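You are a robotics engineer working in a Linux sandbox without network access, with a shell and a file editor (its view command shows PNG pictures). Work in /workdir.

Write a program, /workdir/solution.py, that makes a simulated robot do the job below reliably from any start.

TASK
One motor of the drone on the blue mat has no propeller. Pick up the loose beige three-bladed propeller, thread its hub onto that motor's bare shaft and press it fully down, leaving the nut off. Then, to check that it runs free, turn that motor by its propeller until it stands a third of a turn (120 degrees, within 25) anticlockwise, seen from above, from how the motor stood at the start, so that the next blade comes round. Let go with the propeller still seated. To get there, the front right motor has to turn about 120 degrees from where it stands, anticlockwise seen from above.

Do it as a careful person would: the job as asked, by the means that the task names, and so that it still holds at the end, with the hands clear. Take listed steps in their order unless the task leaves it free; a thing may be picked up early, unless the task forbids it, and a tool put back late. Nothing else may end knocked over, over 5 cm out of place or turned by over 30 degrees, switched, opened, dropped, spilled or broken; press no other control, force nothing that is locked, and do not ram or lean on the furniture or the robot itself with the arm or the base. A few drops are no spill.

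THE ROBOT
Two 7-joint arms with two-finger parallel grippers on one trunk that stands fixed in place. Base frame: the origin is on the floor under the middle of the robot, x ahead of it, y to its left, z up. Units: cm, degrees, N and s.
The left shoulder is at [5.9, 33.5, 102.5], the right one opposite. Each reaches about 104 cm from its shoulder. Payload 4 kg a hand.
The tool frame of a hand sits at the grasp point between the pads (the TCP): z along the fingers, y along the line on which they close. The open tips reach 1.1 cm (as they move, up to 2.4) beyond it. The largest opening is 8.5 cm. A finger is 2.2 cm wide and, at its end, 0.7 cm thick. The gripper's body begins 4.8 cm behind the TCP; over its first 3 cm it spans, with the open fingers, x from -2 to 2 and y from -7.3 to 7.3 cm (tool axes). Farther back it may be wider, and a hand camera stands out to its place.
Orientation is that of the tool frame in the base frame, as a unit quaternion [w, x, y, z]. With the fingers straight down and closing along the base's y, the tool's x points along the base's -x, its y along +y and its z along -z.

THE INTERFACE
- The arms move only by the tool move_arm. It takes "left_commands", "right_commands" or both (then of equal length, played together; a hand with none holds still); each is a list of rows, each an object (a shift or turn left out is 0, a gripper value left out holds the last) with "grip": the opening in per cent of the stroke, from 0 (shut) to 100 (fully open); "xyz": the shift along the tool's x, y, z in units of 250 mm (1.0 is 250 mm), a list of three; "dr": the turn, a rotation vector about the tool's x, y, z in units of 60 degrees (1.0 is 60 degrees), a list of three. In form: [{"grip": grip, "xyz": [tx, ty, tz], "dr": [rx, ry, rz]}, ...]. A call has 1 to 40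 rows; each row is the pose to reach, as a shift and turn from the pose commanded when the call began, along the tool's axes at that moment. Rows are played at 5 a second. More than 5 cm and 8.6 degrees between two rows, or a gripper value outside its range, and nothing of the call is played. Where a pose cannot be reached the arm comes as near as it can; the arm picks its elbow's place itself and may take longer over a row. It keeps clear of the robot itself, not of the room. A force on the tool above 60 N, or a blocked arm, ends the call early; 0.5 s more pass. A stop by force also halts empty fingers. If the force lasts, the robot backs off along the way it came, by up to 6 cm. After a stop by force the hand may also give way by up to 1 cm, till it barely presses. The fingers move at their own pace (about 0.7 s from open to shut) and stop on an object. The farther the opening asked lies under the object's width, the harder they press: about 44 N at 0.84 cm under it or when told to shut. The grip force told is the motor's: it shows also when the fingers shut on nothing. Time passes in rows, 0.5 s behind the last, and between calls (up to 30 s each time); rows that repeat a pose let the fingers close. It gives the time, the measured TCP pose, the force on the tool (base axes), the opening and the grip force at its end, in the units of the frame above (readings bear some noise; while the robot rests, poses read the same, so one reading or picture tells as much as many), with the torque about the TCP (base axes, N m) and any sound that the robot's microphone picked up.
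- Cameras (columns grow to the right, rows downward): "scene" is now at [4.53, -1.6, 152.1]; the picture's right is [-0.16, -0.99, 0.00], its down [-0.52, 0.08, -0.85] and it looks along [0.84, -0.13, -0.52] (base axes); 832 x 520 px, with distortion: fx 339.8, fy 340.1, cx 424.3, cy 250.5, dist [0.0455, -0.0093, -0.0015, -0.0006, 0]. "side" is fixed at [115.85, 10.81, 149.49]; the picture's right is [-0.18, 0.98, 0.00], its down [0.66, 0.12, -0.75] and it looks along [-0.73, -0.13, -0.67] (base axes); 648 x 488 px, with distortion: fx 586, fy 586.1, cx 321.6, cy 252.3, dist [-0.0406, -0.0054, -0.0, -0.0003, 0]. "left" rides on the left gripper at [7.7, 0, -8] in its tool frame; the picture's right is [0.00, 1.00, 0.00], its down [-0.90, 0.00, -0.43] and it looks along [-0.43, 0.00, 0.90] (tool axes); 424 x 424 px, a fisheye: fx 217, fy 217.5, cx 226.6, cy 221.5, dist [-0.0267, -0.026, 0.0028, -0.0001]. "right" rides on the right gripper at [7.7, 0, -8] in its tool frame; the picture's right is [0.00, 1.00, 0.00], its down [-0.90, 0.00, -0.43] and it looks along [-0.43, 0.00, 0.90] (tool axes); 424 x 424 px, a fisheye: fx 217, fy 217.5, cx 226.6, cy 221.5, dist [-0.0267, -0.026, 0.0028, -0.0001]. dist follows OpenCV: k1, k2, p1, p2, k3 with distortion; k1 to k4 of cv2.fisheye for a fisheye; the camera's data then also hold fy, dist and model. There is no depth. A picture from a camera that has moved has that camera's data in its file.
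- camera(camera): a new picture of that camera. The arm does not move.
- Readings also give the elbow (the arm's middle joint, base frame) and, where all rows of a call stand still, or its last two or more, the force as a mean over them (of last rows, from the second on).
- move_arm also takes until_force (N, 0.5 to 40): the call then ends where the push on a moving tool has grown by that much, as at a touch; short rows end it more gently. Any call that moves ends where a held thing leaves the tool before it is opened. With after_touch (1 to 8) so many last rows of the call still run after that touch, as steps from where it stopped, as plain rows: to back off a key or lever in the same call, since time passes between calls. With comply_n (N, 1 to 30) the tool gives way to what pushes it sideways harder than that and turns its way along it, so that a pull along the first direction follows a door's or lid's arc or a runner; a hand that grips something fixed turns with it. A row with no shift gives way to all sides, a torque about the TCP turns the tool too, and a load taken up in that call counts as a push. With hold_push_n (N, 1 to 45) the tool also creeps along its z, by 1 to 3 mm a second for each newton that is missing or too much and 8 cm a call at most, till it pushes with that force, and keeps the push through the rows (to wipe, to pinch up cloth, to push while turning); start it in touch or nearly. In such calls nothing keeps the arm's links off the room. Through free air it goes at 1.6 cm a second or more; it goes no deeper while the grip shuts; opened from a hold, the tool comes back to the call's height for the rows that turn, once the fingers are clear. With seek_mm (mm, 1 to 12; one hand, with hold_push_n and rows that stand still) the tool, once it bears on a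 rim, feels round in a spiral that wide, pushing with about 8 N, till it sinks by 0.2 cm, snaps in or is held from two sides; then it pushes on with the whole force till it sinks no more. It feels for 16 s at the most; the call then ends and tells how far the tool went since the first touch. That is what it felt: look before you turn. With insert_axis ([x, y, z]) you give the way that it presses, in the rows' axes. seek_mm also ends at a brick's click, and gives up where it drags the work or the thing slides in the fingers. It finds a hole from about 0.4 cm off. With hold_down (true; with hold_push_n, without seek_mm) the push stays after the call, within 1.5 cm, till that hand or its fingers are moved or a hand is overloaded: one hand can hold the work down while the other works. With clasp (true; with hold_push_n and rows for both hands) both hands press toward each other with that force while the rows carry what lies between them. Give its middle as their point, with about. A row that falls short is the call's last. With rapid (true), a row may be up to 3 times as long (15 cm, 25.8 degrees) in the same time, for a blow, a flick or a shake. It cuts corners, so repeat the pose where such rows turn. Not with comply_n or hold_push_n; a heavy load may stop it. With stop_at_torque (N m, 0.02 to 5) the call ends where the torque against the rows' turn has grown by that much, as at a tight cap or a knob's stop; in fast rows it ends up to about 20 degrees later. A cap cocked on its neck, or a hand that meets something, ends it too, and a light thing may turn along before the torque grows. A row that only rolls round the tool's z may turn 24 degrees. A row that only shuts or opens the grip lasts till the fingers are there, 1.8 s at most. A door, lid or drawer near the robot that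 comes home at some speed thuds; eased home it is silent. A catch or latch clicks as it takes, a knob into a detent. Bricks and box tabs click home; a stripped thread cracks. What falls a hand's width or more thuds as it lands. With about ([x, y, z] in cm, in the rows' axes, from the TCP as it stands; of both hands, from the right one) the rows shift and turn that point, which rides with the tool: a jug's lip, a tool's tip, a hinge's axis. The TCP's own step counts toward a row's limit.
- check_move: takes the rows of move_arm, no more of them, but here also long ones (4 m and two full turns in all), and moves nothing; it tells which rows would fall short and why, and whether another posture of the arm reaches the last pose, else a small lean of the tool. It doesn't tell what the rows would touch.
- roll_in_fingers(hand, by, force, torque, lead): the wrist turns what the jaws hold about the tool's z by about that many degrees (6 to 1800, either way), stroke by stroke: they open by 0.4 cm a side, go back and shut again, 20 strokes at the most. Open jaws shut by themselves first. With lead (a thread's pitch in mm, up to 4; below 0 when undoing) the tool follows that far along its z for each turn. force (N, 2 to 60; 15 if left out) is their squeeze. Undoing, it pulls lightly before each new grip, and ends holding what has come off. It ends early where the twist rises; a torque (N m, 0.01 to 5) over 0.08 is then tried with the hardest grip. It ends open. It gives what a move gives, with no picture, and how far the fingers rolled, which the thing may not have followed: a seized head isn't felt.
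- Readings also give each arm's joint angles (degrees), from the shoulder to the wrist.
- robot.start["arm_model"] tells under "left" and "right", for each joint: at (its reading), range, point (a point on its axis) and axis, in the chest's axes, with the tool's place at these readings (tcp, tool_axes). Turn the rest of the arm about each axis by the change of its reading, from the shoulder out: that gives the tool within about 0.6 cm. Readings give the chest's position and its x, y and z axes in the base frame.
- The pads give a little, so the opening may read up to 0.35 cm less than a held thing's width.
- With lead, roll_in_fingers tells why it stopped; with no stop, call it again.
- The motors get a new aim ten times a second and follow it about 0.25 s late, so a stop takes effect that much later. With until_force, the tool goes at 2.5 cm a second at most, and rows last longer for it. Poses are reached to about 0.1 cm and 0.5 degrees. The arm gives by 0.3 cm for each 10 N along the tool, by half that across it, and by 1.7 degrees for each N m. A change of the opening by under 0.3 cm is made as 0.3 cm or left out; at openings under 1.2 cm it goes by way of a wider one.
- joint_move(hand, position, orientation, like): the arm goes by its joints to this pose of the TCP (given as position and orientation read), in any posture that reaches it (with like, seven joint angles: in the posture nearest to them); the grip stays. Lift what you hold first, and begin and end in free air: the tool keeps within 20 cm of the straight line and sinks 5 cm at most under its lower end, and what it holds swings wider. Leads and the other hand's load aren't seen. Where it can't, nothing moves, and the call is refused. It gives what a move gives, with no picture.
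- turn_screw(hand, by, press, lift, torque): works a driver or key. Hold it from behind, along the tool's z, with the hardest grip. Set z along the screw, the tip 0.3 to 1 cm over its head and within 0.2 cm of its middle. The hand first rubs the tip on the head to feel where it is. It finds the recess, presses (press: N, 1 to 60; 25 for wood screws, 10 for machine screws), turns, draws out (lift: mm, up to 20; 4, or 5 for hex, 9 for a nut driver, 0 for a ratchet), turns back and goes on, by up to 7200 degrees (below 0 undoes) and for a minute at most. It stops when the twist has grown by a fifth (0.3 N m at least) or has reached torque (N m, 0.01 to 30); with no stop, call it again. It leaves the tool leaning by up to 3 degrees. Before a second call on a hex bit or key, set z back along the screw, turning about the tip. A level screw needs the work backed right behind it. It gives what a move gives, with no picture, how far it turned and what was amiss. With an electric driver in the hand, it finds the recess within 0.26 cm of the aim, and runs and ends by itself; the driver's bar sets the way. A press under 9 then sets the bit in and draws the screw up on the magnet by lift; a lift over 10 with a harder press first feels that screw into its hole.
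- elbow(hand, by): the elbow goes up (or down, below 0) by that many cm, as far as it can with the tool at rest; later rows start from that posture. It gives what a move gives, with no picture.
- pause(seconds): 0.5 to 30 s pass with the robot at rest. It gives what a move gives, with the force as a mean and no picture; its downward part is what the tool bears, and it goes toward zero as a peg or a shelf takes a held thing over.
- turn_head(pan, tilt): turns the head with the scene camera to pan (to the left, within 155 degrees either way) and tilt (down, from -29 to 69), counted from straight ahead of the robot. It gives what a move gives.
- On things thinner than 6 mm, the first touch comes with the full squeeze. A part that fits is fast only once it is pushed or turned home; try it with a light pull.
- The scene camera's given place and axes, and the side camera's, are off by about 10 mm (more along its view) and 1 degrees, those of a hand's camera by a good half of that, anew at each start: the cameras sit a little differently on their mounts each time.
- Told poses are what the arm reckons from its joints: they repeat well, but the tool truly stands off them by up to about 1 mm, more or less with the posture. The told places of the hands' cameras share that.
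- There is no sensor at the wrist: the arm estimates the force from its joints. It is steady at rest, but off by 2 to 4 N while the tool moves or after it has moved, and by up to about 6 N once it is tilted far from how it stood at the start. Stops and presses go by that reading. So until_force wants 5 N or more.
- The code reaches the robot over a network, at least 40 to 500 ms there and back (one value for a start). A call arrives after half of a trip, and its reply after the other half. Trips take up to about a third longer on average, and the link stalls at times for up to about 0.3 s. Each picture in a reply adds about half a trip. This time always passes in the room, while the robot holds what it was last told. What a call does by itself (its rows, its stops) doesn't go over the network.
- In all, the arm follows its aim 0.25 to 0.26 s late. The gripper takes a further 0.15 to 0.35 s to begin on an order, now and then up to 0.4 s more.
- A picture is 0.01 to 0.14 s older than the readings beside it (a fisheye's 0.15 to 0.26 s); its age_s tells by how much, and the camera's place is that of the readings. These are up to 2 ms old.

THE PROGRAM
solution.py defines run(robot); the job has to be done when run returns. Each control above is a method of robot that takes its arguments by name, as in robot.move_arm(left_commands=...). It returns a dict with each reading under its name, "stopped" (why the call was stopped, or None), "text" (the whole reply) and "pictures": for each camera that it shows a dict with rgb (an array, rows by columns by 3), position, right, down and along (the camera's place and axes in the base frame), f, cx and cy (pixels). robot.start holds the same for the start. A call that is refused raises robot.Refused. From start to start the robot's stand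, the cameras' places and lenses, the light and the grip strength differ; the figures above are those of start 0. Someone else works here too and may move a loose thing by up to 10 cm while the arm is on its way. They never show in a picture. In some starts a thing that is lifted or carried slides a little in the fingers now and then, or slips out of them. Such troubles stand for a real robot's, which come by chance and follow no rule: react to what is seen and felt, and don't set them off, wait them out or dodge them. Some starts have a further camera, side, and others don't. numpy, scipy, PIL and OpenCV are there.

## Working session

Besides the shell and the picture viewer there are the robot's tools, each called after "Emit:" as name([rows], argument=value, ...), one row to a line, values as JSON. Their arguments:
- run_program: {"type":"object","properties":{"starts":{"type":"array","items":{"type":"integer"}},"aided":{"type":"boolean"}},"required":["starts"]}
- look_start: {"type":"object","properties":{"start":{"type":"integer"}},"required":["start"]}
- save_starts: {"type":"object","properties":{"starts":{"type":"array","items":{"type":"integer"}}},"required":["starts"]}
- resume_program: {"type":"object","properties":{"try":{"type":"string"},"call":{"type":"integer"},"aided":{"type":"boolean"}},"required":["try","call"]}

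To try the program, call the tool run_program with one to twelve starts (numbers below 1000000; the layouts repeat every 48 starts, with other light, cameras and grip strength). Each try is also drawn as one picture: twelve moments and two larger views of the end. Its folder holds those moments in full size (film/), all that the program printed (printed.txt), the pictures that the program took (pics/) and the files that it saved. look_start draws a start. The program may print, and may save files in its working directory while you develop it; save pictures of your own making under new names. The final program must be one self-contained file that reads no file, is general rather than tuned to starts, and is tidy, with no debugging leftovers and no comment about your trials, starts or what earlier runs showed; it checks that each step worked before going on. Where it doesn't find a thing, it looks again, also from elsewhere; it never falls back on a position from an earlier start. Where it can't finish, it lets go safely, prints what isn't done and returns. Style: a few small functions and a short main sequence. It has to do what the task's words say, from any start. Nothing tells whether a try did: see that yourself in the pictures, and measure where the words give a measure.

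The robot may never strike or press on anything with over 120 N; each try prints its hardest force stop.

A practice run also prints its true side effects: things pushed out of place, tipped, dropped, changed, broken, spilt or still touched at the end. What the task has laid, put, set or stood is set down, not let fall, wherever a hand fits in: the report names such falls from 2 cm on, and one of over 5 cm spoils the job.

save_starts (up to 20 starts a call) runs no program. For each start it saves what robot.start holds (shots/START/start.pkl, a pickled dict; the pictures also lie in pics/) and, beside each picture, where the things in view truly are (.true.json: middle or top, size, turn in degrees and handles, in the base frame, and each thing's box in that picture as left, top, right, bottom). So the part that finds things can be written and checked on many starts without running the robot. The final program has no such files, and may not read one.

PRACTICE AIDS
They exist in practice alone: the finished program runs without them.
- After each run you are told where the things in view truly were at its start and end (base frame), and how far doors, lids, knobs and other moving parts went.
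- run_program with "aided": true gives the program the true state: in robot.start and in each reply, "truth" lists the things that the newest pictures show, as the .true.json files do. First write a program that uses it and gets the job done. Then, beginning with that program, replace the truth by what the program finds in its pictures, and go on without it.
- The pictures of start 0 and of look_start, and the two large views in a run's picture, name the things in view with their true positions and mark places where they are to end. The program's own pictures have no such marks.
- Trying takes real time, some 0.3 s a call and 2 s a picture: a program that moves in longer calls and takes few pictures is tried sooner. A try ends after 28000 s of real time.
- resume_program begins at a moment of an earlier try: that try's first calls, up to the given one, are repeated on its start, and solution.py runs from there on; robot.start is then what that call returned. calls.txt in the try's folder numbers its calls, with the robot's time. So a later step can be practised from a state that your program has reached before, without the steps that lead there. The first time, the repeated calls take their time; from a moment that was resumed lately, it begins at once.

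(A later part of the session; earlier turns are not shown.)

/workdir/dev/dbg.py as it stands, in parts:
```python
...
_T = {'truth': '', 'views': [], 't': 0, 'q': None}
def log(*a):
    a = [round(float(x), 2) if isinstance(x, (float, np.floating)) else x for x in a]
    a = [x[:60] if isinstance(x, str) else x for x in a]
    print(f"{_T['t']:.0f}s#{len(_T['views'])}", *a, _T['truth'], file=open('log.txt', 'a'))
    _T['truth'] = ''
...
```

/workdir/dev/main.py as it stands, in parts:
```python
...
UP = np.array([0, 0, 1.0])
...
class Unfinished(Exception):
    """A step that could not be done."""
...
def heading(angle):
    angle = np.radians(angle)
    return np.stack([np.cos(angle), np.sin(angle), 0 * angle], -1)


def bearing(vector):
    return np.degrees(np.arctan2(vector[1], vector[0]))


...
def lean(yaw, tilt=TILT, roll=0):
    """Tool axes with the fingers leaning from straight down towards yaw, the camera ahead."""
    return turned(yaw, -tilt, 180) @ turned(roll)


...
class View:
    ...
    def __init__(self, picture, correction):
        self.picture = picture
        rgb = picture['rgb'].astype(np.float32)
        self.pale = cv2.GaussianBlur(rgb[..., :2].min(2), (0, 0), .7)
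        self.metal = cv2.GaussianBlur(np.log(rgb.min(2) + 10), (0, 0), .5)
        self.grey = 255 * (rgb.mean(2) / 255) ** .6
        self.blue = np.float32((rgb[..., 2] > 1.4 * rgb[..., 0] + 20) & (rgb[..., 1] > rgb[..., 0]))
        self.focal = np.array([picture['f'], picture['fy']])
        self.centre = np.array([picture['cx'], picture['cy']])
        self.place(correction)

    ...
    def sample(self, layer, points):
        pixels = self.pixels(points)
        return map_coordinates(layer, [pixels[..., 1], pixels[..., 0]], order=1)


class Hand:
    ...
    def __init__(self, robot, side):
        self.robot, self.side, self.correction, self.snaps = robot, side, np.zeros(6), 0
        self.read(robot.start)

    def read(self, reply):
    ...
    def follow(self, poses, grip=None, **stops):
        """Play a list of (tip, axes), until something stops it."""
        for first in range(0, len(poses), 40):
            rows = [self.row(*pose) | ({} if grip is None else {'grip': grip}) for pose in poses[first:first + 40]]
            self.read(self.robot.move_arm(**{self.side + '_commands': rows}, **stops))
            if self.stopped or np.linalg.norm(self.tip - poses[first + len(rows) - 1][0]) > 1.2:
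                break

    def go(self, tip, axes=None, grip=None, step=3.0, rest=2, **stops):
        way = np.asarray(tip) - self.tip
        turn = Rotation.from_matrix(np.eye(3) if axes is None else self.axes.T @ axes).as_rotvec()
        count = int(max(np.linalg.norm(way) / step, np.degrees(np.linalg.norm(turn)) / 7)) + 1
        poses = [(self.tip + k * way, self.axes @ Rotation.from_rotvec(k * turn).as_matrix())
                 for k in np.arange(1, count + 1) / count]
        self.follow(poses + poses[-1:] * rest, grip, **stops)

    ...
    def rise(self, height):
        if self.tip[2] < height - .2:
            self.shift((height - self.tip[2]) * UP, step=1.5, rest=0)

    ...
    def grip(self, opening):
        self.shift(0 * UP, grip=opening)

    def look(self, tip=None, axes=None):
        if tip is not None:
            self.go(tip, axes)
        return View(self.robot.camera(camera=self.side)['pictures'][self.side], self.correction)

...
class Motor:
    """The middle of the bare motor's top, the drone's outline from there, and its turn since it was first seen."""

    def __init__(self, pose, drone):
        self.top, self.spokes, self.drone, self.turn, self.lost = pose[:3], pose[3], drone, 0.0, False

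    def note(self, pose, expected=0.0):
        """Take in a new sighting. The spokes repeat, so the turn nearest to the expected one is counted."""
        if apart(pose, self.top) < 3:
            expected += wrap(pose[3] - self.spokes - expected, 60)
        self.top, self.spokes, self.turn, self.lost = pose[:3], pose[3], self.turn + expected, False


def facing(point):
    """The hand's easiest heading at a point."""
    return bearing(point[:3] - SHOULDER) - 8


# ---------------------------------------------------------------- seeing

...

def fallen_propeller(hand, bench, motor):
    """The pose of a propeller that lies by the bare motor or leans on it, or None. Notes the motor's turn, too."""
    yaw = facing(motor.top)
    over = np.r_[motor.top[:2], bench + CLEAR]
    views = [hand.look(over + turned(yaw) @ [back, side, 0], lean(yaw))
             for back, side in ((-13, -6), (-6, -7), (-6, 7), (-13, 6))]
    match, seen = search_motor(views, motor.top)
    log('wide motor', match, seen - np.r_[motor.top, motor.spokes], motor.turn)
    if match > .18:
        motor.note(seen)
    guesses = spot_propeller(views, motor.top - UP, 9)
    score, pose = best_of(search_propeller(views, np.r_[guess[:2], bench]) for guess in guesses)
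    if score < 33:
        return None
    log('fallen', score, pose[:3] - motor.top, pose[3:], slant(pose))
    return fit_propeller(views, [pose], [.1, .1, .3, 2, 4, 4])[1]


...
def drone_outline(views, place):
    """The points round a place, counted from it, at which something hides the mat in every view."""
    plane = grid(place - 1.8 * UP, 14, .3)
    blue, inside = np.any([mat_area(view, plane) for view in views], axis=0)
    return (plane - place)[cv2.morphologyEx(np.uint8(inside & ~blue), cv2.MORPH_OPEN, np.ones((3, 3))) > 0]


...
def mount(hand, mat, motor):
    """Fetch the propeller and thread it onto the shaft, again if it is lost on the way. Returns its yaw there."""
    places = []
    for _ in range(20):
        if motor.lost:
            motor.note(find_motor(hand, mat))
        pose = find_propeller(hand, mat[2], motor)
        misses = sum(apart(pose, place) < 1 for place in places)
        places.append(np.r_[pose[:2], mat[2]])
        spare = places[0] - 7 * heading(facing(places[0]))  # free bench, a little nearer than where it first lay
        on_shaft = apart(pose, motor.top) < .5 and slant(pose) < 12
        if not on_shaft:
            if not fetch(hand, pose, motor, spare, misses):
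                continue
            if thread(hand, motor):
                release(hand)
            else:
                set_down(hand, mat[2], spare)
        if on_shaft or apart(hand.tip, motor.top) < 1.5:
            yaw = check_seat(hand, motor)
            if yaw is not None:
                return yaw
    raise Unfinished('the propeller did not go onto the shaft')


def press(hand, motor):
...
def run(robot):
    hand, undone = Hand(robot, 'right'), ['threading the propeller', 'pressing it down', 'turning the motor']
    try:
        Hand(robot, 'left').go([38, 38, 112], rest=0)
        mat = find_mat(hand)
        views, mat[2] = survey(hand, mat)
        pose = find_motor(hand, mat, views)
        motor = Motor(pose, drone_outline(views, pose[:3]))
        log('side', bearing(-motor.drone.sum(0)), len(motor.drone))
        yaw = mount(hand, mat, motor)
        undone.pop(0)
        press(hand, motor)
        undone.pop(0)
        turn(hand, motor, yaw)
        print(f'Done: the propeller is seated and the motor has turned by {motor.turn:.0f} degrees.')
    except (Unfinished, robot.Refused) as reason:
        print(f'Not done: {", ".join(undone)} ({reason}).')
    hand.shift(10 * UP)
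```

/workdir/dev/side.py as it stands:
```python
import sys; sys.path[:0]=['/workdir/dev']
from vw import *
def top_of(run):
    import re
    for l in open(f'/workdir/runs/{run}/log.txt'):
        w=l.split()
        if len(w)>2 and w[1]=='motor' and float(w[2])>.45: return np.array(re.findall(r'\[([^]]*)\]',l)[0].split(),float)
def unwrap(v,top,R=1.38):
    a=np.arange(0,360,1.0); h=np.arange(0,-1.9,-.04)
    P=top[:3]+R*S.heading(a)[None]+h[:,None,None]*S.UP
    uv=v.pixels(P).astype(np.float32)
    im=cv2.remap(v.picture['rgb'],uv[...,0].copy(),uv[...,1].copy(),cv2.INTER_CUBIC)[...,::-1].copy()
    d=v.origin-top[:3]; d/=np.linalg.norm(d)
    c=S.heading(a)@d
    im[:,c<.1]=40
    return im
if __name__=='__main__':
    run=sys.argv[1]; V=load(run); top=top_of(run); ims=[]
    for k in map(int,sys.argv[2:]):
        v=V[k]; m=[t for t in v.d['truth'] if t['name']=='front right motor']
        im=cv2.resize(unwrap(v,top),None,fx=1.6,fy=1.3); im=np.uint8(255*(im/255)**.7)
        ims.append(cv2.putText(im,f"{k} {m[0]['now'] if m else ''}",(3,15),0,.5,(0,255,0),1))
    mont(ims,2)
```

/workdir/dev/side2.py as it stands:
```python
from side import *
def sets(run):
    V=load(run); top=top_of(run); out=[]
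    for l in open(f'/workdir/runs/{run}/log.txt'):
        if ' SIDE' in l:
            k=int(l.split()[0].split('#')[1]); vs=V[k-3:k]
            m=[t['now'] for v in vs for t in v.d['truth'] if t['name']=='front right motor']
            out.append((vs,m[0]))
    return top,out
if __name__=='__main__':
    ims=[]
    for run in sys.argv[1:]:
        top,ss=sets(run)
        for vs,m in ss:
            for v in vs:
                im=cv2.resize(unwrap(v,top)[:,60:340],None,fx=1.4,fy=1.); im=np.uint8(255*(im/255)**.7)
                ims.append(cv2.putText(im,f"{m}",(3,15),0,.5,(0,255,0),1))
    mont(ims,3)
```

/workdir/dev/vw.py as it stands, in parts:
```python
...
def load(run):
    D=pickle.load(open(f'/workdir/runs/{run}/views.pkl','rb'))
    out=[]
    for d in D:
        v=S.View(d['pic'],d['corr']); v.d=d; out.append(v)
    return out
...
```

View /tmp/m.png

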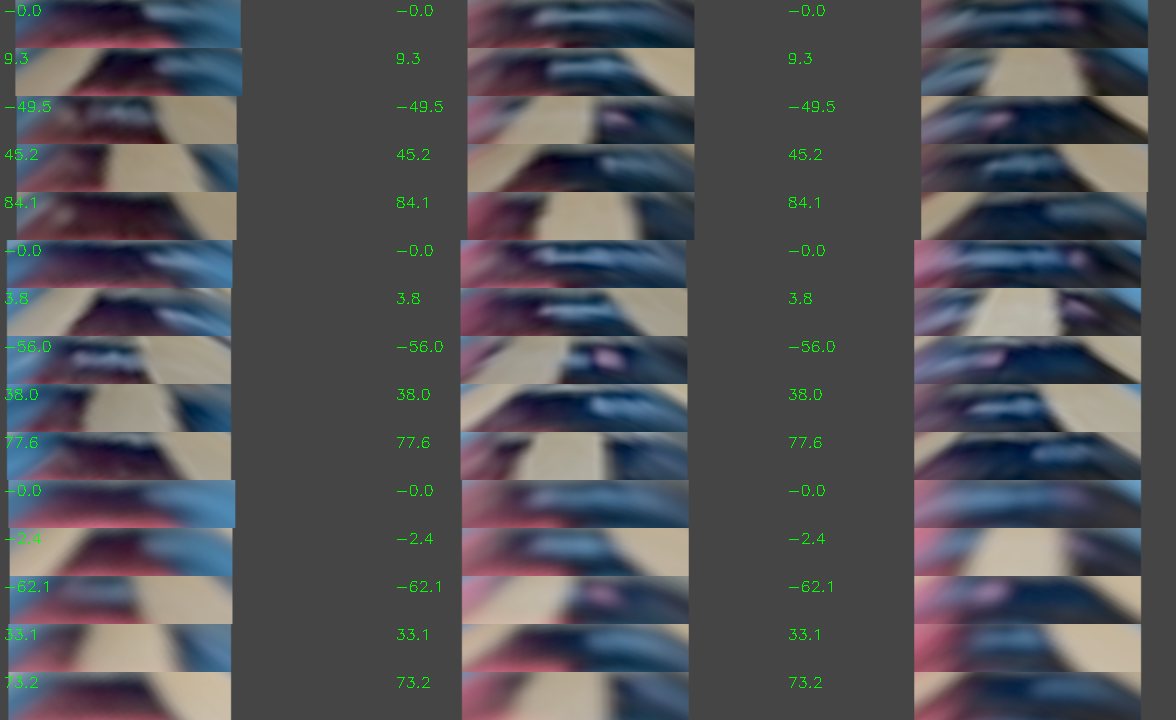

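```bash
cd /workdir; cat > dev/exp_side2.py <<'E'

# ---- side views of a bare motor that is turned (development only)
def side_views(hand, top):
    hand.rise(top[2] + 8); hand.grip(100)
    for side in (-45, 0, 45):
        yaw = facing(top) + side
        hand.look(top + 8 * UP - 17 * heading(yaw), lean(facing(top) + side / 2, 45))
    log('SIDE')
def mount(hand, mat, motor):
    top = motor.top; yaw = facing(top)
    side_views(hand, top)
    for by in (-35, -35, -35, 60, 60, 35, 35, 35):
        hand.go(top + 5 * UP, lean(yaw - by / 2, 35), grip=50); hand.go(top - .7 * UP - .3 * heading(yaw - by / 2), step=1); hand.grip(29)
        hand.follow([(top - .7 * UP - .3 * heading(yaw + k), lean(yaw + k, 35)) for k in np.linspace(-by / 2, by / 2, 12)]); hand.grip(50)
        side_views(hand, top)
    raise Unfinished('experiment over')
E
cat dev/main.py dev/dbg.py dev/exp_side2.py > solution.py; python3 -m py_compile solution.py
```

```text
(no output)
```

Emit:
run_program(starts=[1,5,7], aided=true)

```text
start 1: the program ran to its end; ended at 137 s after 79 calls; force stops 0; side effects: none; picture: runs/047_start1/film.png
truly, at the start (base frame, cm): front right motor middle [80.3, -3.0, 83.1], turned to -0.0 degrees (shut 0.0, open 360.0)
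truly, at the end (base frame, cm): front right motor middle [80.1, -3.1, 83.1], turned to -97.6 degrees (shut 0.0, open 360.0); front battery strap middle [89.0, -12.3, 86.5], turned to -0.1 degrees (shut -12.0, open 35.0); racing drone middle [86.7, -12.2, 85.3], turned 117.0 degrees; rear battery strap middle [91.5, -11.7, 86.5], turned to 0.0 degrees (shut -12.0, open 35.0); propeller nut middle [93.7, -3.3, 84.8], turned -90.0 degrees; propeller nut middle [79.8, -21.1, 84.8], turned -90.0 degrees; propeller middle [94.6, -2.6, 84.2], turned -90.0 degrees; propeller middle [79.6, -22.5, 84.2], turned -90.0 degrees; rear right motor middle [93.7, -3.3, 83.1], turned to -0.0 degrees (shut 0.0, open 360.0); front left motor middle [79.8, -21.1, 83.1], turned to -0.0 degrees (shut 0.0, open 360.0); silicone work mat middle [89.7, -12.5, 80.8], turned -90.0 degrees; propeller middle [67.3, 9.5, 80.4], turned -90.0 degrees; propeller nut middle [93.4, -21.4, 84.8], turned -90.0 degrees; propeller middle [92.6, -20.5, 84.2], turned -90.0 degrees; rear left motor middle [93.4, -21.4, 83.1], turned to -0.0 degrees (shut 0.0, open 360.0); propeller nut middle [98.6, 0.8, 81.0], turned -90.0 degrees
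truly, parts that move: front right motor turns from 0 (shut) to 360 (open) degrees: -0 at the start, -97.6 to 0.3 on the way, -97.6 at the end; front left motor turns from 0 (shut) to 360 (open) degrees: -0 at the start, -0 to -0 on the way, -0 at the end; front battery strap turns from -12 (shut) to 35 (open) degrees: -0 at the start, -0.1 to -0 on the way, -0.1 at the end; rear battery strap turns from -12 (shut) to 35 (open) degrees: 0 at the start, 0 to 0 on the way, 0 at the end; solder reel turns from 0 (shut) to 360 (open) degrees: -0 at the start, -0 to -0 on the way, -0 at the end; rear right motor turns from 0 (shut) to 360 (open) degrees: -0 at the start, -0 to -0 on the way, -0 at the end; rear left motor turns from 0 (shut) to 360 (open) degrees: -0 at the start, -0 to -0 on the way, -0 at the end; inner screw box lid turns from 0 (shut) to 150 (open) degrees: -0 at the start, -0 to -0 on the way, -0 at the end
Not done: threading the propeller, pressing it down, turning the motor (row 1 steps farther than a row can; nothing moved).

start 5: the program ran to its end; ended at 122 s after 78 calls; force stops 0; side effects: none; picture: runs/047_start5/film.png
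truly, at the start (base frame, cm): front right motor middle [80.3, -8.0, 83.1], turned to -0.0 degrees (shut 0.0, open 360.0); propeller middle [67.3, 4.5, 80.4], turned -90.0 degrees; printed camera mount middle [74.5, 12.0, 81.2], turned -90.0 degrees; circuit board middle [75.0, 19.0, 80.6], turned -90.0 degrees; circuit board middle [75.0, 24.0, 80.6], turned -82.0 degrees
truly, at the end (base frame, cm): front right motor middle [80.2, -8.0, 83.1], turned to -105.6 degrees (shut 0.0, open 360.0); front battery strap middle [89.1, -17.3, 86.5], turned to -0.1 degrees (shut -12.0, open 35.0); racing drone middle [86.8, -17.2, 85.3], turned 116.0 degrees; rear battery strap middle [91.6, -16.7, 86.5], turned to 0.0 degrees (shut -12.0, open 35.0); propeller nut middle [93.8, -8.4, 84.8], turned -90.0 degrees; propeller middle [94.7, -7.7, 84.2], turned -90.0 degrees; rear right motor middle [93.8, -8.4, 83.1], turned to 0.0 degrees (shut 0.0, open 360.0); propeller nut middle [79.8, -26.1, 84.8], turned -90.0 degrees; propeller middle [79.6, -27.5, 84.2], turned -90.0 degrees; front left motor middle [79.8, -26.1, 83.1], turned to 0.0 degrees (shut 0.0, open 360.0); silicone work mat middle [89.8, -17.5, 80.8], turned -90.0 degrees; propeller middle [67.3, 4.5, 80.4], turned -90.0 degrees; propeller nut middle [93.3, -26.5, 84.8], turned -90.0 degrees; propeller nut middle [98.7, -4.2, 81.0], turned -90.0 degrees; propeller middle [92.6, -25.6, 84.2], turned -90.0 degrees; solder reel middle [84.5, 12.0, 84.3], turned to -0.0 degrees (shut 0.0, open 360.0)
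truly, parts that move: front right motor turns from 0 (shut) to 360 (open) degrees: -0 at the start, -105.6 to -0 on the way, -105.6 at the end; front left motor turns from 0 (shut) to 360 (open) degrees: -0 at the start, -0 to -0 on the way, 0 at the end; front battery strap turns from -12 (shut) to 35 (open) degrees: -0 at the start, -0.1 to -0 on the way, -0.1 at the end; rear battery strap turns from -12 (shut) to 35 (open) degrees: 0 at the start, 0 to 0 on the way, 0 at the end; solder reel turns from 0 (shut) to 360 (open) degrees: -0 at the start, -0 to -0 on the way, -0 at the end; rear right motor turns from 0 (shut) to 360 (open) degrees: -0 at the start, -0 to -0 on the way, 0 at the end; rear left motor turns from 0 (shut) to 360 (open) degrees: -0 at the start, -0 to -0 on the way, 0 at the end; inner screw box lid turns from 0 (shut) to 150 (open) degrees: -0 at the start, -0 to -0 on the way, -0 at the end
Not done: threading the propeller, pressing it down, turning the motor (row 1 steps farther than a row can; nothing moved).

start 7: the program ran to its end; ended at 118 s after 78 calls; force stops 0; side effects: none; picture: runs/047_start7/film.png
truly, at the start (base frame, cm): front right motor middle [75.3, -3.0, 83.1], turned to -0.0 degrees (shut 0.0, open 360.0); propeller middle [62.3, 9.5, 80.4], turned -90.0 degrees; printed camera mount middle [69.5, 17.0, 81.2], turned -90.0 degrees; circuit board middle [70.0, 24.0, 80.6], turned -90.0 degrees; propeller nut middle [74.8, -21.1, 84.8], turned -90.0 degrees
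truly, at the end (base frame, cm): front right motor middle [75.3, -3.0, 83.1], turned to -103.5 degrees (shut 0.0, open 360.0); front battery strap middle [84.1, -12.3, 86.5], turned to -0.1 degrees (shut -12.0, open 35.0); racing drone middle [81.8, -12.2, 85.3], turned 117.0 degrees; rear battery strap middle [86.6, -11.7, 86.5], turned to 0.0 degrees (shut -12.0, open 35.0); propeller nut middle [88.9, -3.4, 84.8], turned -90.0 degrees; propeller middle [89.7, -2.6, 84.2], turned -90.0 degrees; rear right motor middle [88.9, -3.4, 83.1], turned to -0.0 degrees (shut 0.0, open 360.0); propeller nut middle [74.8, -21.1, 84.8], turned -90.0 degrees; propeller middle [74.6, -22.5, 84.2], turned -90.0 degrees; front left motor middle [74.8, -21.1, 83.1], turned to -0.0 degrees (shut 0.0, open 360.0); silicone work mat middle [84.7, -12.5, 80.8], turned -90.0 degrees; propeller middle [62.3, 9.5, 80.4], turned -90.0 degrees; propeller nut middle [93.7, 0.8, 81.0], turned -90.0 degrees; propeller nut middle [88.4, -21.4, 84.8], turned -90.0 degrees; solder reel middle [79.5, 17.0, 84.3], turned to -0.0 degrees (shut 0.0, open 360.0); propeller middle [87.6, -20.6, 84.2], turned -90.0 degrees
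truly, parts that move: front right motor turns from 0 (shut) to 360 (open) degrees: -0 at the start, -103.5 to 1.1 on the way, -103.5 at the end; front left motor turns from 0 (shut) to 360 (open) degrees: -0 at the start, -0 to -0 on the way, -0 at the end; front battery strap turns from -12 (shut) to 35 (open) degrees: -0 at the start, -0.1 to -0 on the way, -0.1 at the end; rear battery strap turns from -12 (shut) to 35 (open) degrees: 0 at the start, 0 to 0 on the way, 0 at the end; rear right motor turns from 0 (shut) to 360 (open) degrees: -0 at the start, -0 to -0 on the way, -0 at the end; rear left motor turns from 0 (shut) to 360 (open) degrees: -0 at the start, -0 to -0 on the way, -0 at the end; solder reel turns from 0 (shut) to 360 (open) degrees: -0 at the start, -0 to -0 on the way, -0 at the end; inner screw box lid turns from 0 (shut) to 150 (open) degrees: -0 at the start, -0 to -0 on the way, -0 at the end
Not done: threading the propeller, pressing it down, turning the motor (row 1 steps farther than a row can; nothing moved).
```

```bash
cd /workdir/dev; cat > side3.py <<'P'
from side2 import *
import itertools
def profile(vs,top,layer,hs=(.5,.65,.8),cut=.7):
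    ring=S.heading(np.arange(0,360,3)); tot=0; W=0
    for v in vs:
        rgb=v.picture['rgb'].astype(np.float32)
        L={'g':rgb[...,1],'pale':v.pale,'metal':v.metal,'grey':v.grey}[layer]
        w=np.maximum(ring@S.heading(S.bearing(v.origin-top[:3]))-cut,0)
        val=np.mean([v.sample(L,top[:3]+1.38*ring-h*S.UP) for h in hs],0)
        tot=tot+w*val; W=W+w
    return np.where(W>0,tot/np.maximum(W,1e-9),np.nan)
def scores(a,b,T):
    out=[]
    for t in T:
        x=np.roll(a,t//3); ok=np.isfinite(x+b)
        out.append(np.corrcoef(x[ok],b[ok])[0,1])
    return np.array(out)
def scores2(a,b,T):
    return np.array([-np.sqrt(np.nanmean((np.roll(a,t//3)-b)**2)) for t in T])
if __name__=='__main__':
    T=np.arange(-108,109,3)
    D={r:sets(r) for r in sys.argv[1:]}
    for layer in ('g','pale','metal','grey'):
      for sc in (scores,scores2):
        txt=[]
        for r,(top,ss) in D.items():
            P=[profile(vs,top,layer) for vs,m in ss]
            for i,j in itertools.permutations(range(len(ss)),2):
                if min(i,j)>1: continue
                s=sc(P[i],P[j],T); d=ss[j][1]-ss[i][1]
                txt.append(f'{d:.0f}:{T[s.argmax()]-d:.0f}')
        print(layer,sc.__name__,' '.join(txt))
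    import matplotlib; matplotlib.use('Agg'); import matplotlib.pyplot as plt
    f,ax=plt.subplots(len(D),2,figsize=(11,6))
    for k,(r,(top,ss)) in enumerate(D.items()):
        for c,layer in enumerate(('g','pale')):
            for vs,m in ss: ax[k,c].plot(np.arange(0,360,3)-m,profile(vs,top,layer))
    plt.tight_layout(); plt.savefig('/tmp/m.png',dpi=80)
P
python3 side3.py 047_start1 047_start5 047_start7
```

```text
g scores -30:24 -63:9 -98:23 30:-24 -32:-4 -67:-2 63:-9 32:4 98:-23 67:2 -34:-5 -69:177 -106:28 34:5 -34:1 -72:36 69:-177 34:-1 106:-28 72:-36 -31:25 -66:6 -104:32 31:-25 -35:2 -72:3 66:-6 35:-2 104:-32 72:-3
g scores2 -30:24 -63:6 -98:-4 30:-24 -32:-4 -67:-2 63:-6 32:4 98:4 67:2 -34:-11 -69:177 -106:214 34:11 -34:1 -72:20 69:-177 34:-1 106:-214 72:-20 -31:22 -66:-42 -104:-4 31:-22 -35:2 -72:-3 66:42 35:-2 104:4 72:3
pale scores -30:30 -63:6 -98:38 30:-30 -32:-1 -67:1 63:-6 32:1 98:-38 67:-1 -34:-8 -69:177 -106:214 34:8 -34:-2 -72:2 69:-177 34:2 106:-214 72:-2 -31:-71 -66:-6 -104:212 31:71 -35:-1 -72:0 66:6 35:1 104:-212 72:-0
pale scores2 -30:-78 -63:6 -98:38 30:78 -32:-4 -67:1 63:-6 32:4 98:-38 67:-1 -34:-20 -69:177 -106:214 34:20 -34:-2 -72:2 69:-177 34:2 106:-214 72:-2 -31:-71 -66:-3 -104:2 31:71 -35:-1 -72:0 66:3 35:1 104:-2 72:-0
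metal scores -30:-72 -63:3 -98:35 30:72 -32:-1 -67:-2 63:-3 32:1 98:-35 67:2 -34:-8 -69:177 -106:214 34:8 -34:-2 -72:2 69:-177 34:2 106:-214 72:-2 -31:-68 -66:-6 -104:212 31:68 -35:-1 -72:0 66:6 35:1 104:-212 72:-0
metal scores2 -30:-78 -63:3 -98:2 30:78 -32:-4 -67:-2 63:-3 32:4 98:-2 67:2 -34:-23 -69:-24 -106:10 34:23 -34:-2 -72:2 69:24 34:2 106:-10 72:-2 -31:-68 -66:-3 -104:-2 31:68 -35:-1 -72:0 66:3 35:1 104:2 72:-0
grey scores -30:30 -63:6 -98:26 30:-30 -32:-4 -67:-2 63:-6 32:4 98:-26 67:2 -34:-2 -69:9 -106:25 34:2 -34:1 -72:6 69:-9 34:-1 106:-25 72:-6 -31:22 -66:-42 -104:32 31:-22 -35:2 -72:0 66:42 35:-2 104:-32 72:-0
grey scores2 -30:-78 -63:3 -98:-1 30:78 -32:-4 -67:-5 63:-3 32:4 98:1 67:5 -34:-17 -69:177 -106:16 34:17 -34:-2 -72:2 69:-177 34:2 106:-16 72:-2 -31:7 -66:-42 -104:-4 31:-7 -35:2 -72:0 66:42 35:-2 104:4 72:-0Traceback (most recent call last):
  File "/workdir/dev/side3.py", line 33, in <module>
    import matplotlib; matplotlib.use('Agg'); import matplotlib.pyplot as plt
    ^^^^^^^^^^^^^^^^^
ModuleNotFoundError: No module named 'matplotlib'
```

```bash
cd /workdir/dev; sed -i '/import matplotlib/,$d' side3.py; python3 side2.py 047_start1 047_start5 047_start7
```

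```text
(no output)
```

View /tmp/m.png

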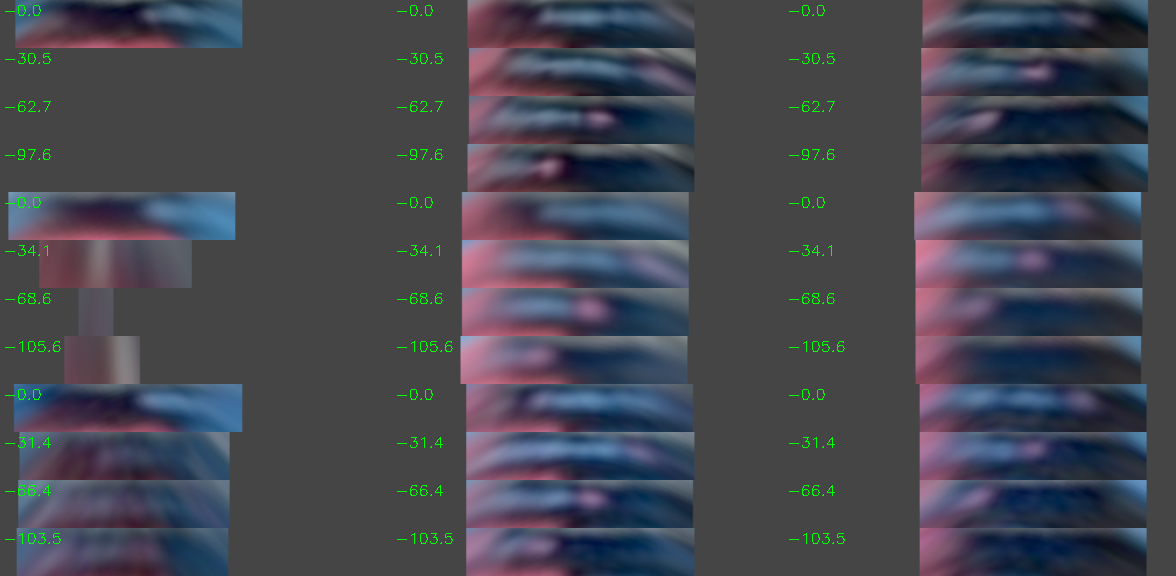

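```bash
cd /workdir/dev; grep -h "STOP\|SHORT" ../runs/047_start1/log.txt | cut -c1-200 | head -4; cat > side4.py <<'P'
from side2 import *
import itertools
ring=S.heading(np.arange(0,360,3))
def profile(vs,top,layer,ridge,cut=.7,mask=False):
    tot=0; W=0
    for v in vs:
        if not 22<np.linalg.norm(v.origin-top[:3]) or np.linalg.norm((v.origin-top[:3])[:2])<15: continue
        rgb=v.picture['rgb'].astype(np.float32)
        L={'g':rgb[...,1],'pale':v.pale,'metal':v.metal,'grey':v.grey}[layer]
        w=np.maximum(ring@S.heading(S.bearing(v.origin-top[:3]))-cut,0)
        at=lambda h,L=L: v.sample(L,top[:3]+1.38*ring-h*S.UP)
        val=np.mean([at(h) for h in (.55,.7,.85)],0)-ridge*at(1.25)
        if mask:
            beige=cv2.dilate(np.float32((rgb[...,1]>.95*rgb[...,2])&(rgb[...,1]>80)),np.ones((5,5)))
            w=w*(at(.7,beige)<.1)
        tot=tot+w*val; W=W+w
    return np.where(W>0,tot/np.maximum(W,1e-9),np.nan)
from side3 import scores,scores2
T=np.arange(-90,91,3)
D={r:sets(r) for r in ['047_start1','047_start5','047_start7']+[f'046_start{k}' for k in range(1,7)]}
for layer in ('g','pale','metal','grey'):
  for ridge in (0,1):
   for cut in (.7,.8):
    for sc in (scores,scores2):
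        E={0:[],1:[]}
        for r,(top,ss) in D.items():
            P=[profile(vs,top,layer,ridge,cut,r<'047' and k>0) for k,(vs,m) in enumerate(ss)]
            for i,j in itertools.permutations(range(len(ss)),2):
                d=ss[j][1]-ss[i][1]
                if abs(d)>80 or (r<'047' and i): continue
                s=np.nan_to_num(sc(P[i],P[j],T),nan=-999)
                E[r<'047'].append(abs(T[s.argmax()]-d))
        print(layer,ridge,cut,sc.__name__,*[f'n{len(e)} bad{sum(np.array(e)>22)} med{np.median(e):.0f} max{max(e):.0f} |' for e in E.values()])
P
python3 side4.py 2>/dev/null
```

```text
81s#13 SHORT [65.54  5.65 91.46] [78.07 -1.89 87.58] [  58.6   80.7  100.1   63.3   91.2  -67.2 -175.5] 
102s#16 SHORT [65.54  5.65 91.46] [78.19 -2.14 85.47] [  59.1   81.    96.2   64.6   92.9  -63.3 -175.5] 
124s#19 SHORT [65.54  5.65 91.46] [78.3  -2.18 85.19] [  58.9   82.    97.7   64.6   91.2  -64.1 -175.2] 
g 0 0.7 scores n30 bad8 med2 max39 | n22 bad7 med3 max158 |
g 0 0.7 scores2 n30 bad0 med3 max10 | n22 bad4 med3 max162 |
g 0 0.8 scores n30 bad8 med2 max39 | n22 bad8 med9 max142 |
g 0 0.8 scores2 n30 bad0 med3 max12 | n22 bad0 med3 max19 |
g 1 0.7 scores n30 bad10 med12 max51 | n22 bad8 med3 max158 |
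g 1 0.7 scores2 n30 bad0 med1 max14 | n22 bad4 med3 max157 |
g 1 0.8 scores n30 bad10 med14 max122 | n22 bad5 med3 max142 |
g 1 0.8 scores2 n30 bad0 med2 max13 | n22 bad1 med3 max23 |
pale 0 0.7 scores n30 bad4 med1 max57 | n22 bad6 med4 max158 |
pale 0 0.7 scores2 n30 bad4 med2 max42 | n22 bad6 med5 max162 |
pale 0 0.8 scores n30 bad6 med1 max66 | n22 bad9 med7 max148 |
pale 0 0.8 scores2 n30 bad6 med4 max159 | n22 bad4 med9 max94 |
pale 1 0.7 scores n30 bad10 med4 max100 | n22 bad8 med5 max158 |
pale 1 0.7 scores2 n30 bad6 med2 max58 | n22 bad3 med3 max32 |
pale 1 0.8 scores n30 bad14 med4 max125 | n22 bad7 med3 max148 |
pale 1 0.8 scores2 n30 bad8 med4 max47 | n22 bad1 med3 max32 |
metal 0 0.7 scores n30 bad4 med1 max57 | n22 bad7 med3 max158 |
metal 0 0.7 scores2 n30 bad0 med3 max7 | n22 bad5 med4 max162 |
metal 0 0.8 scores n30 bad4 med1 max66 | n22 bad8 med6 max142 |
metal 0 0.8 scores2 n30 bad0 med4 max10 | n22 bad3 med7 max94 |
metal 1 0.7 scores n30 bad8 med4 max157 | n22 bad8 med6 max158 |
metal 1 0.7 scores2 n30 bad8 med3 max58 | n22 bad3 med3 max146 |
metal 1 0.8 scores n30 bad10 med9 max122 | n22 bad8 med5 max142 |
metal 1 0.8 scores2 n30 bad10 med5 max60 | n22 bad1 med3 max31 |
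grey 0 0.7 scores n30 bad4 med2 max53 | n22 bad4 med2 max158 |
grey 0 0.7 scores2 n30 bad0 med2 max7 | n22 bad3 med2 max162 |
grey 0 0.8 scores n30 bad10 med3 max60 | n22 bad7 med4 max142 |
grey 0 0.8 scores2 n30 bad0 med3 max10 | n22 bad0 med3 max19 |
grey 1 0.7 scores n30 bad10 med10 max55 | n22 bad6 med4 max158 |
grey 1 0.7 scores2 n30 bad4 med2 max26 | n22 bad3 med3 max146 |
grey 1 0.8 scores n30 bad12 med8 max122 | n22 bad5 med3 max142 |
grey 1 0.8 scores2 n30 bad6 med2 max60 | n22 bad1 med2 max146 |
```

```bash
cd /workdir/dev; grep -c "SHORT" ../runs/046*/log.txt | tr '\n' ' '; python3 - <<'P'
import pickle,numpy as np
for r in ('047_start1','046_start1','046_start2'):
    D=pickle.load(open(f'/workdir/runs/{r}/views.pkl','rb'))
    print(r)
    for k,d in enumerate(D[:22]):
        if k>=6: print(k,np.int32(d['q']).tolist(),np.int32(d['tip']).tolist(),end='; ')
    print()
P
```

```text
../runs/046_start1/log.txt:3 ../runs/046_start2/log.txt:4 ../runs/046_start3/log.txt:4 ../runs/046_start4/log.txt:4 ../runs/046_start5/log.txt:4 ../runs/046_start6/log.txt:4 047_start1
6 [35, 46, 20, 68, 16, 39, -53] [77, -14, 92]; 7 [-7, 54, -42, 62, 15, 40, 30] [77, -6, 92]; 8 [18, 47, -6, 74, 21, 24, -23] [77, -7, 87]; 9 [27, 53, -3, 61, 20, 33, -28] [78, 1, 87]; 10 [62, 45, 26, 78, 31, 35, -78] [65, 5, 91]; 11 [49, 30, 27, 110, 46, -3, -63] [63, -7, 91]; 12 [1, 35, 0, 97, 109, -25, -84] [71, -17, 91]; 13 [58, 80, 100, 63, 91, -67, -175] [78, -1, 87]; 14 [76, 74, 102, 111, 72, -68, -122] [63, -7, 91]; 15 [45, 69, 92, 99, 65, -90, -88] [71, -17, 91]; 16 [59, 81, 96, 64, 92, -63, -175] [78, -2, 85]; 17 [77, 70, 99, 111, 73, -64, -120] [63, -7, 91]; 18 [45, 66, 89, 99, 67, -87, -87] [71, -17, 91]; 19 [58, 82, 97, 64, 91, -64, -175] [78, -2, 85]; 20 [76, 72, 101, 111, 73, -66, -121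] [63, -7, 91]; 21 [45, 68, 91, 99, 66, -89, -88] [71, -17, 91]; 
046_start1
6 [35, 45, 20, 70, 17, 38, -54] [77, -14, 92]; 7 [-7, 54, -41, 62, 15, 40, 31] [77, -6, 92]; 8 [18, 47, -6, 74, 20, 25, -22] [77, -6, 86]; 9 [26, 53, -4, 60, 22, 33, -28] [78, 1, 86]; 10 [63, 45, 27, 78, 30, 35, -77] [65, 5, 91]; 11 [47, 29, 25, 110, 45, -2, -62] [63, -7, 91]; 12 [-34, 54, -66, 96, 73, 23, -24] [71, -17, 91]; 13 [0, 41, -55, 93, 69, 41, -58] [61, 0, 93]; 14 [12, 46, -53, 83, 70, 47, -60] [61, 8, 93]; 15 [18, 53, -47, 77, 75, 45, -65] [63, 12, 87]; 16 [11, 52, -47, 81, 74, 41, -61] [66, 6, 87]; 17 [15, 54, -46, 80, 77, 42, -66] [64, 9, 85]; 18 [0, 56, -47, 73, 70, 42, -52] [77, -7, 87]; 19 [10, 61, -47, 59, 69, 49, -51] [78, 1, 87]; 20 [1, 57, -48, 67, 68, 44, -48] [78, -5, 88]; 21 [7, 58, -47, 65, 70, 47, -53] [77, 0, 88]; 
046_start2
6 [39, 41, 23, 78, 16, 35, -54] [74, -14, 93]; 7 [-11, 50, -45, 72, 16, 35, 29] [73, -6, 93]; 8 [20, 42, -4, 85, 21, 18, -25] [72, -7, 86]; 9 [30, 47, 0, 73, 20, 26, -30] [73, 1, 86]; 10 [71, 42, 32, 88, 30, 31, -81] [60, 5, 91]; 11 [60, 27, 38, 118, 49, -7, -66] [58, -7, 91]; 12 [21, 32, 29, 106, 91, -40, -70] [66, -17, 91]; 13 [69, 30, 49, 104, 126, -26, -138] [56, 0, 93]; 14 [77, 39, 54, 94, 128, -32, -151] [56, 9, 93]; 15 [75, 49, 52, 88, 124, -29, -158] [58, 12, 87]; 16 [66, 44, 46, 93, 121, -25, -147] [61, 6, 87]; 17 [70, 48, 47, 91, 121, -25, -151] [60, 9, 85]; 18 [48, 48, 46, 86, 117, -30, -140] [72, -7, 87]; 19 [56, 55, 53, 75, 122, -37, -156] [73, 1, 87]; 20 [50, 50, 50, 81, 119, -35, -146] [73, -5, 88]; 21 [55, 51, 51, 80, 122, -35, -153] [72, 0, 88]; 
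```

```bash
cd /workdir/dev; python3 - <<'P'
import pickle,numpy as np,glob
for r in ('044_start35','044_start37','044_start38'):
    D=pickle.load(open(f'/workdir/runs/{r}/views.pkl','rb'))
    print(r)
    seen=set()
    for k,d in enumerate(D[:110]):
        tilt=np.degrees(np.arccos(-d['axes'][2,2])); dist=np.linalg.norm(d['tip'][:2]-[5.9,-33.5])
        key=(round(dist/3),round(tilt/5),round(d['tip'][2]/4))
        if key in seen or dist>66: continue
        seen.add(key); print(f"#{k} d{dist:.0f} z{d['tip'][2]:.0f} t{tilt:.0f} J5 {d['q'][4]:.0f} J6 {d['q'][5]:.0f}",end='; ')
    print()
import collections
mn=[]
for f in sorted(glob.glob('/workdir/runs/04[124]*/views.pkl')):
    D=pickle.load(open(f,'rb')); q=np.array([d['q'] for d in D]); print(f.split('/')[3],q[:,5].min().round(),abs(q[:,6]).max().round(),end=' | ')
P
```

```text
044_start35
#0 d63 z104 t28 J5 19 J6 52; #1 d57 z104 t28 J5 8 J6 46; #10 d65 z93 t35 J5 22 J6 22; #16 d65 z87 t35 J5 25 J6 13; #17 d66 z85 t35 J5 24 J6 12; #20 d63 z87 t35 J5 25 J6 19; #22 d64 z85 t35 J5 26 J6 19; 
044_start37
#0 d63 z104 t28 J5 21 J6 53; #1 d57 z104 t28 J5 10 J6 46; #4 d65 z94 t22 J5 14 J6 47; #10 d56 z93 t35 J5 21 J6 14; #11 d60 z93 t35 J5 24 J6 19; #12 d64 z87 t35 J5 23 J6 12; #14 d63 z85 t35 J5 23 J6 7; #15 d57 z87 t35 J5 20 J6 5; #17 d56 z85 t35 J5 20 J6 -1; #20 d54 z87 t35 J5 47 J6 20; #22 d55 z85 t35 J5 50 J6 20; #65 d52 z87 t35 J5 40 J6 33; #85 d59 z87 t35 J5 33 J6 54; 
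044_start38
#0 d63 z104 t28 J5 21 J6 52; #1 d57 z104 t28 J5 10 J6 46; #4 d66 z95 t22 J5 15 J6 49; #10 d58 z93 t35 J5 19 J6 16; #11 d63 z94 t35 J5 24 J6 22; #13 d66 z88 t35 J5 24 J6 14; #14 d66 z86 t35 J5 24 J6 12; #15 d60 z88 t35 J5 23 J6 10; #17 d59 z86 t35 J5 23 J6 4; #20 d56 z87 t35 J5 37 J6 20; #22 d58 z85 t35 J5 38 J6 20; #45 d62 z87 t35 J5 33 J6 60; #65 d55 z87 t35 J5 28 J6 21; 
041_start31 18.0 53.0 | 041_start32 13.0 55.0 | 041_start33 5.0 86.0 | 041_start34 8.0 97.0 | 042_start31 18.0 74.0 | 042_start35 17.0 77.0 | 042_start37 6.0 98.0 | 044_start33 -0.0 111.0 | 044_start35 12.0 92.0 | 044_start37 -1.0 112.0 | 044_start38 4.0 106.0 | 
```

```bash
cd /workdir; python3 - <<'P'
s=open('dev/main.py').read()
def rep(a,b):
    global s
    assert s.count(a)==1,(a,s.count(a)); s=s.replace(a,b)
rep('''    def __init__(self, pose, drone):
        self.top, self.spokes, self.drone, self.turn, self.lost = pose[:3], pose[3], drone, 0.0, False
''','''    def __init__(self, pose, drone, lettering):
        self.top, self.spokes, self.drone, self.lettering = pose[:3], pose[3], drone, lettering
        self.turn, self.lost = 0.0, False
''')
rep('''        self.top, self.spokes, self.turn, self.lost = pose[:3], pose[3], self.turn + expected, False
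''','''        self.top, self.spokes, self.turn, self.lost = pose[:3], pose[3], self.turn + expected, False

    def recount(self, lettering):
        """Correct the turn by a whole pair of spokes if the lettering on the bell clearly fits better so."""
        turns = self.turn + np.array([0, -60, 60])
        misfits = [np.ma.mean((np.roll(self.lettering, round(turn)) - lettering) ** 2) for turn in turns]
        log('recount', self.turn, np.array(misfits))
        self.turn = turns[np.argmin(np.ma.array(misfits) * [1, 2, 2])]
''')
rep('''        self.focal = np.array([picture['f'], picture['fy']])
''','''        self.beige = cv2.dilate(np.float32(rgb[..., 1] > np.maximum(.95 * rgb[..., 2], 80)), np.ones((5, 5)))
        self.focal = np.array([picture['f'], picture['fy']])
''')
rep('''def fallen_propeller(hand, bench, motor):''','''def read_lettering(hand, top):
    """The brightness of the bell's side for each degree round it, masked where it is not seen."""
    normals, values, weights = heading(np.arange(360)), [], []
    band = np.array([top + 1.38 * normals - depth * UP for depth in (.55, .7, .85)])
    hand.rise(top[2] + 8)
    for side in (-55, -20, 20, 55):
        view = hand.look(top + 8 * UP - 21 * heading(facing(top) + side), lean(facing(top), 22))
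        frontal = np.maximum(normals @ heading(bearing(view.origin - top)) - .8, 0)
        values.append(view.sample(view.grey, band).mean(0))
        weights.append(frontal * (view.sample(view.beige, band[1]) < .1))
    return np.ma.average(np.ma.array(values), 0, np.array(weights))


def fallen_propeller(hand, bench, motor):''')
rep('''            if yaw is not None:
                return yaw
''','''            if yaw is not None:
                if len(places) > 1:  # a propeller that fell may have spun the motor
                    motor.recount(read_lettering(hand, motor.top))
                return yaw
''')
rep("motor = Motor(pose, drone_outline(views, pose[:3]))","motor = Motor(pose, drone_outline(views, pose[:3]), read_lettering(hand, pose[:3]))")
open('dev/main.py','w').write(s)
P
cat > dev/exp_side.py <<'E'

# ---- side views (development only)
_push, _read_lettering = push_blade, read_lettering
def read_lettering(hand, top):
    out = _read_lettering(hand, top); log('SIDE'); return out
def push_blade(hand, motor, yaw, by):
    turn = motor.turn
    if _T.get('n', 0) < 5: motor.recount(read_lettering(hand, motor.top)); motor.turn = turn; hand.go(motor.top + 8 * UP, lean(facing(motor.top)))
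    _T['n'] = _T.get('n', 0) + 1
    return _push(hand, motor, yaw, [-35, -30, 100, 30][_T['n'] - 1] if _T['n'] <= 4 else by)
E
cat dev/main.py dev/dbg.py dev/exp_side.py > solution.py; python3 -m py_compile solution.py; python3 -c "
import numpy as np
print(np.__version__, np.ma.average(np.ma.array([[1.,2],[3,4]]),0,np.array([[0,1.],[0,1]])))"
```

```text
2.3.5 [-- 3.0]
```

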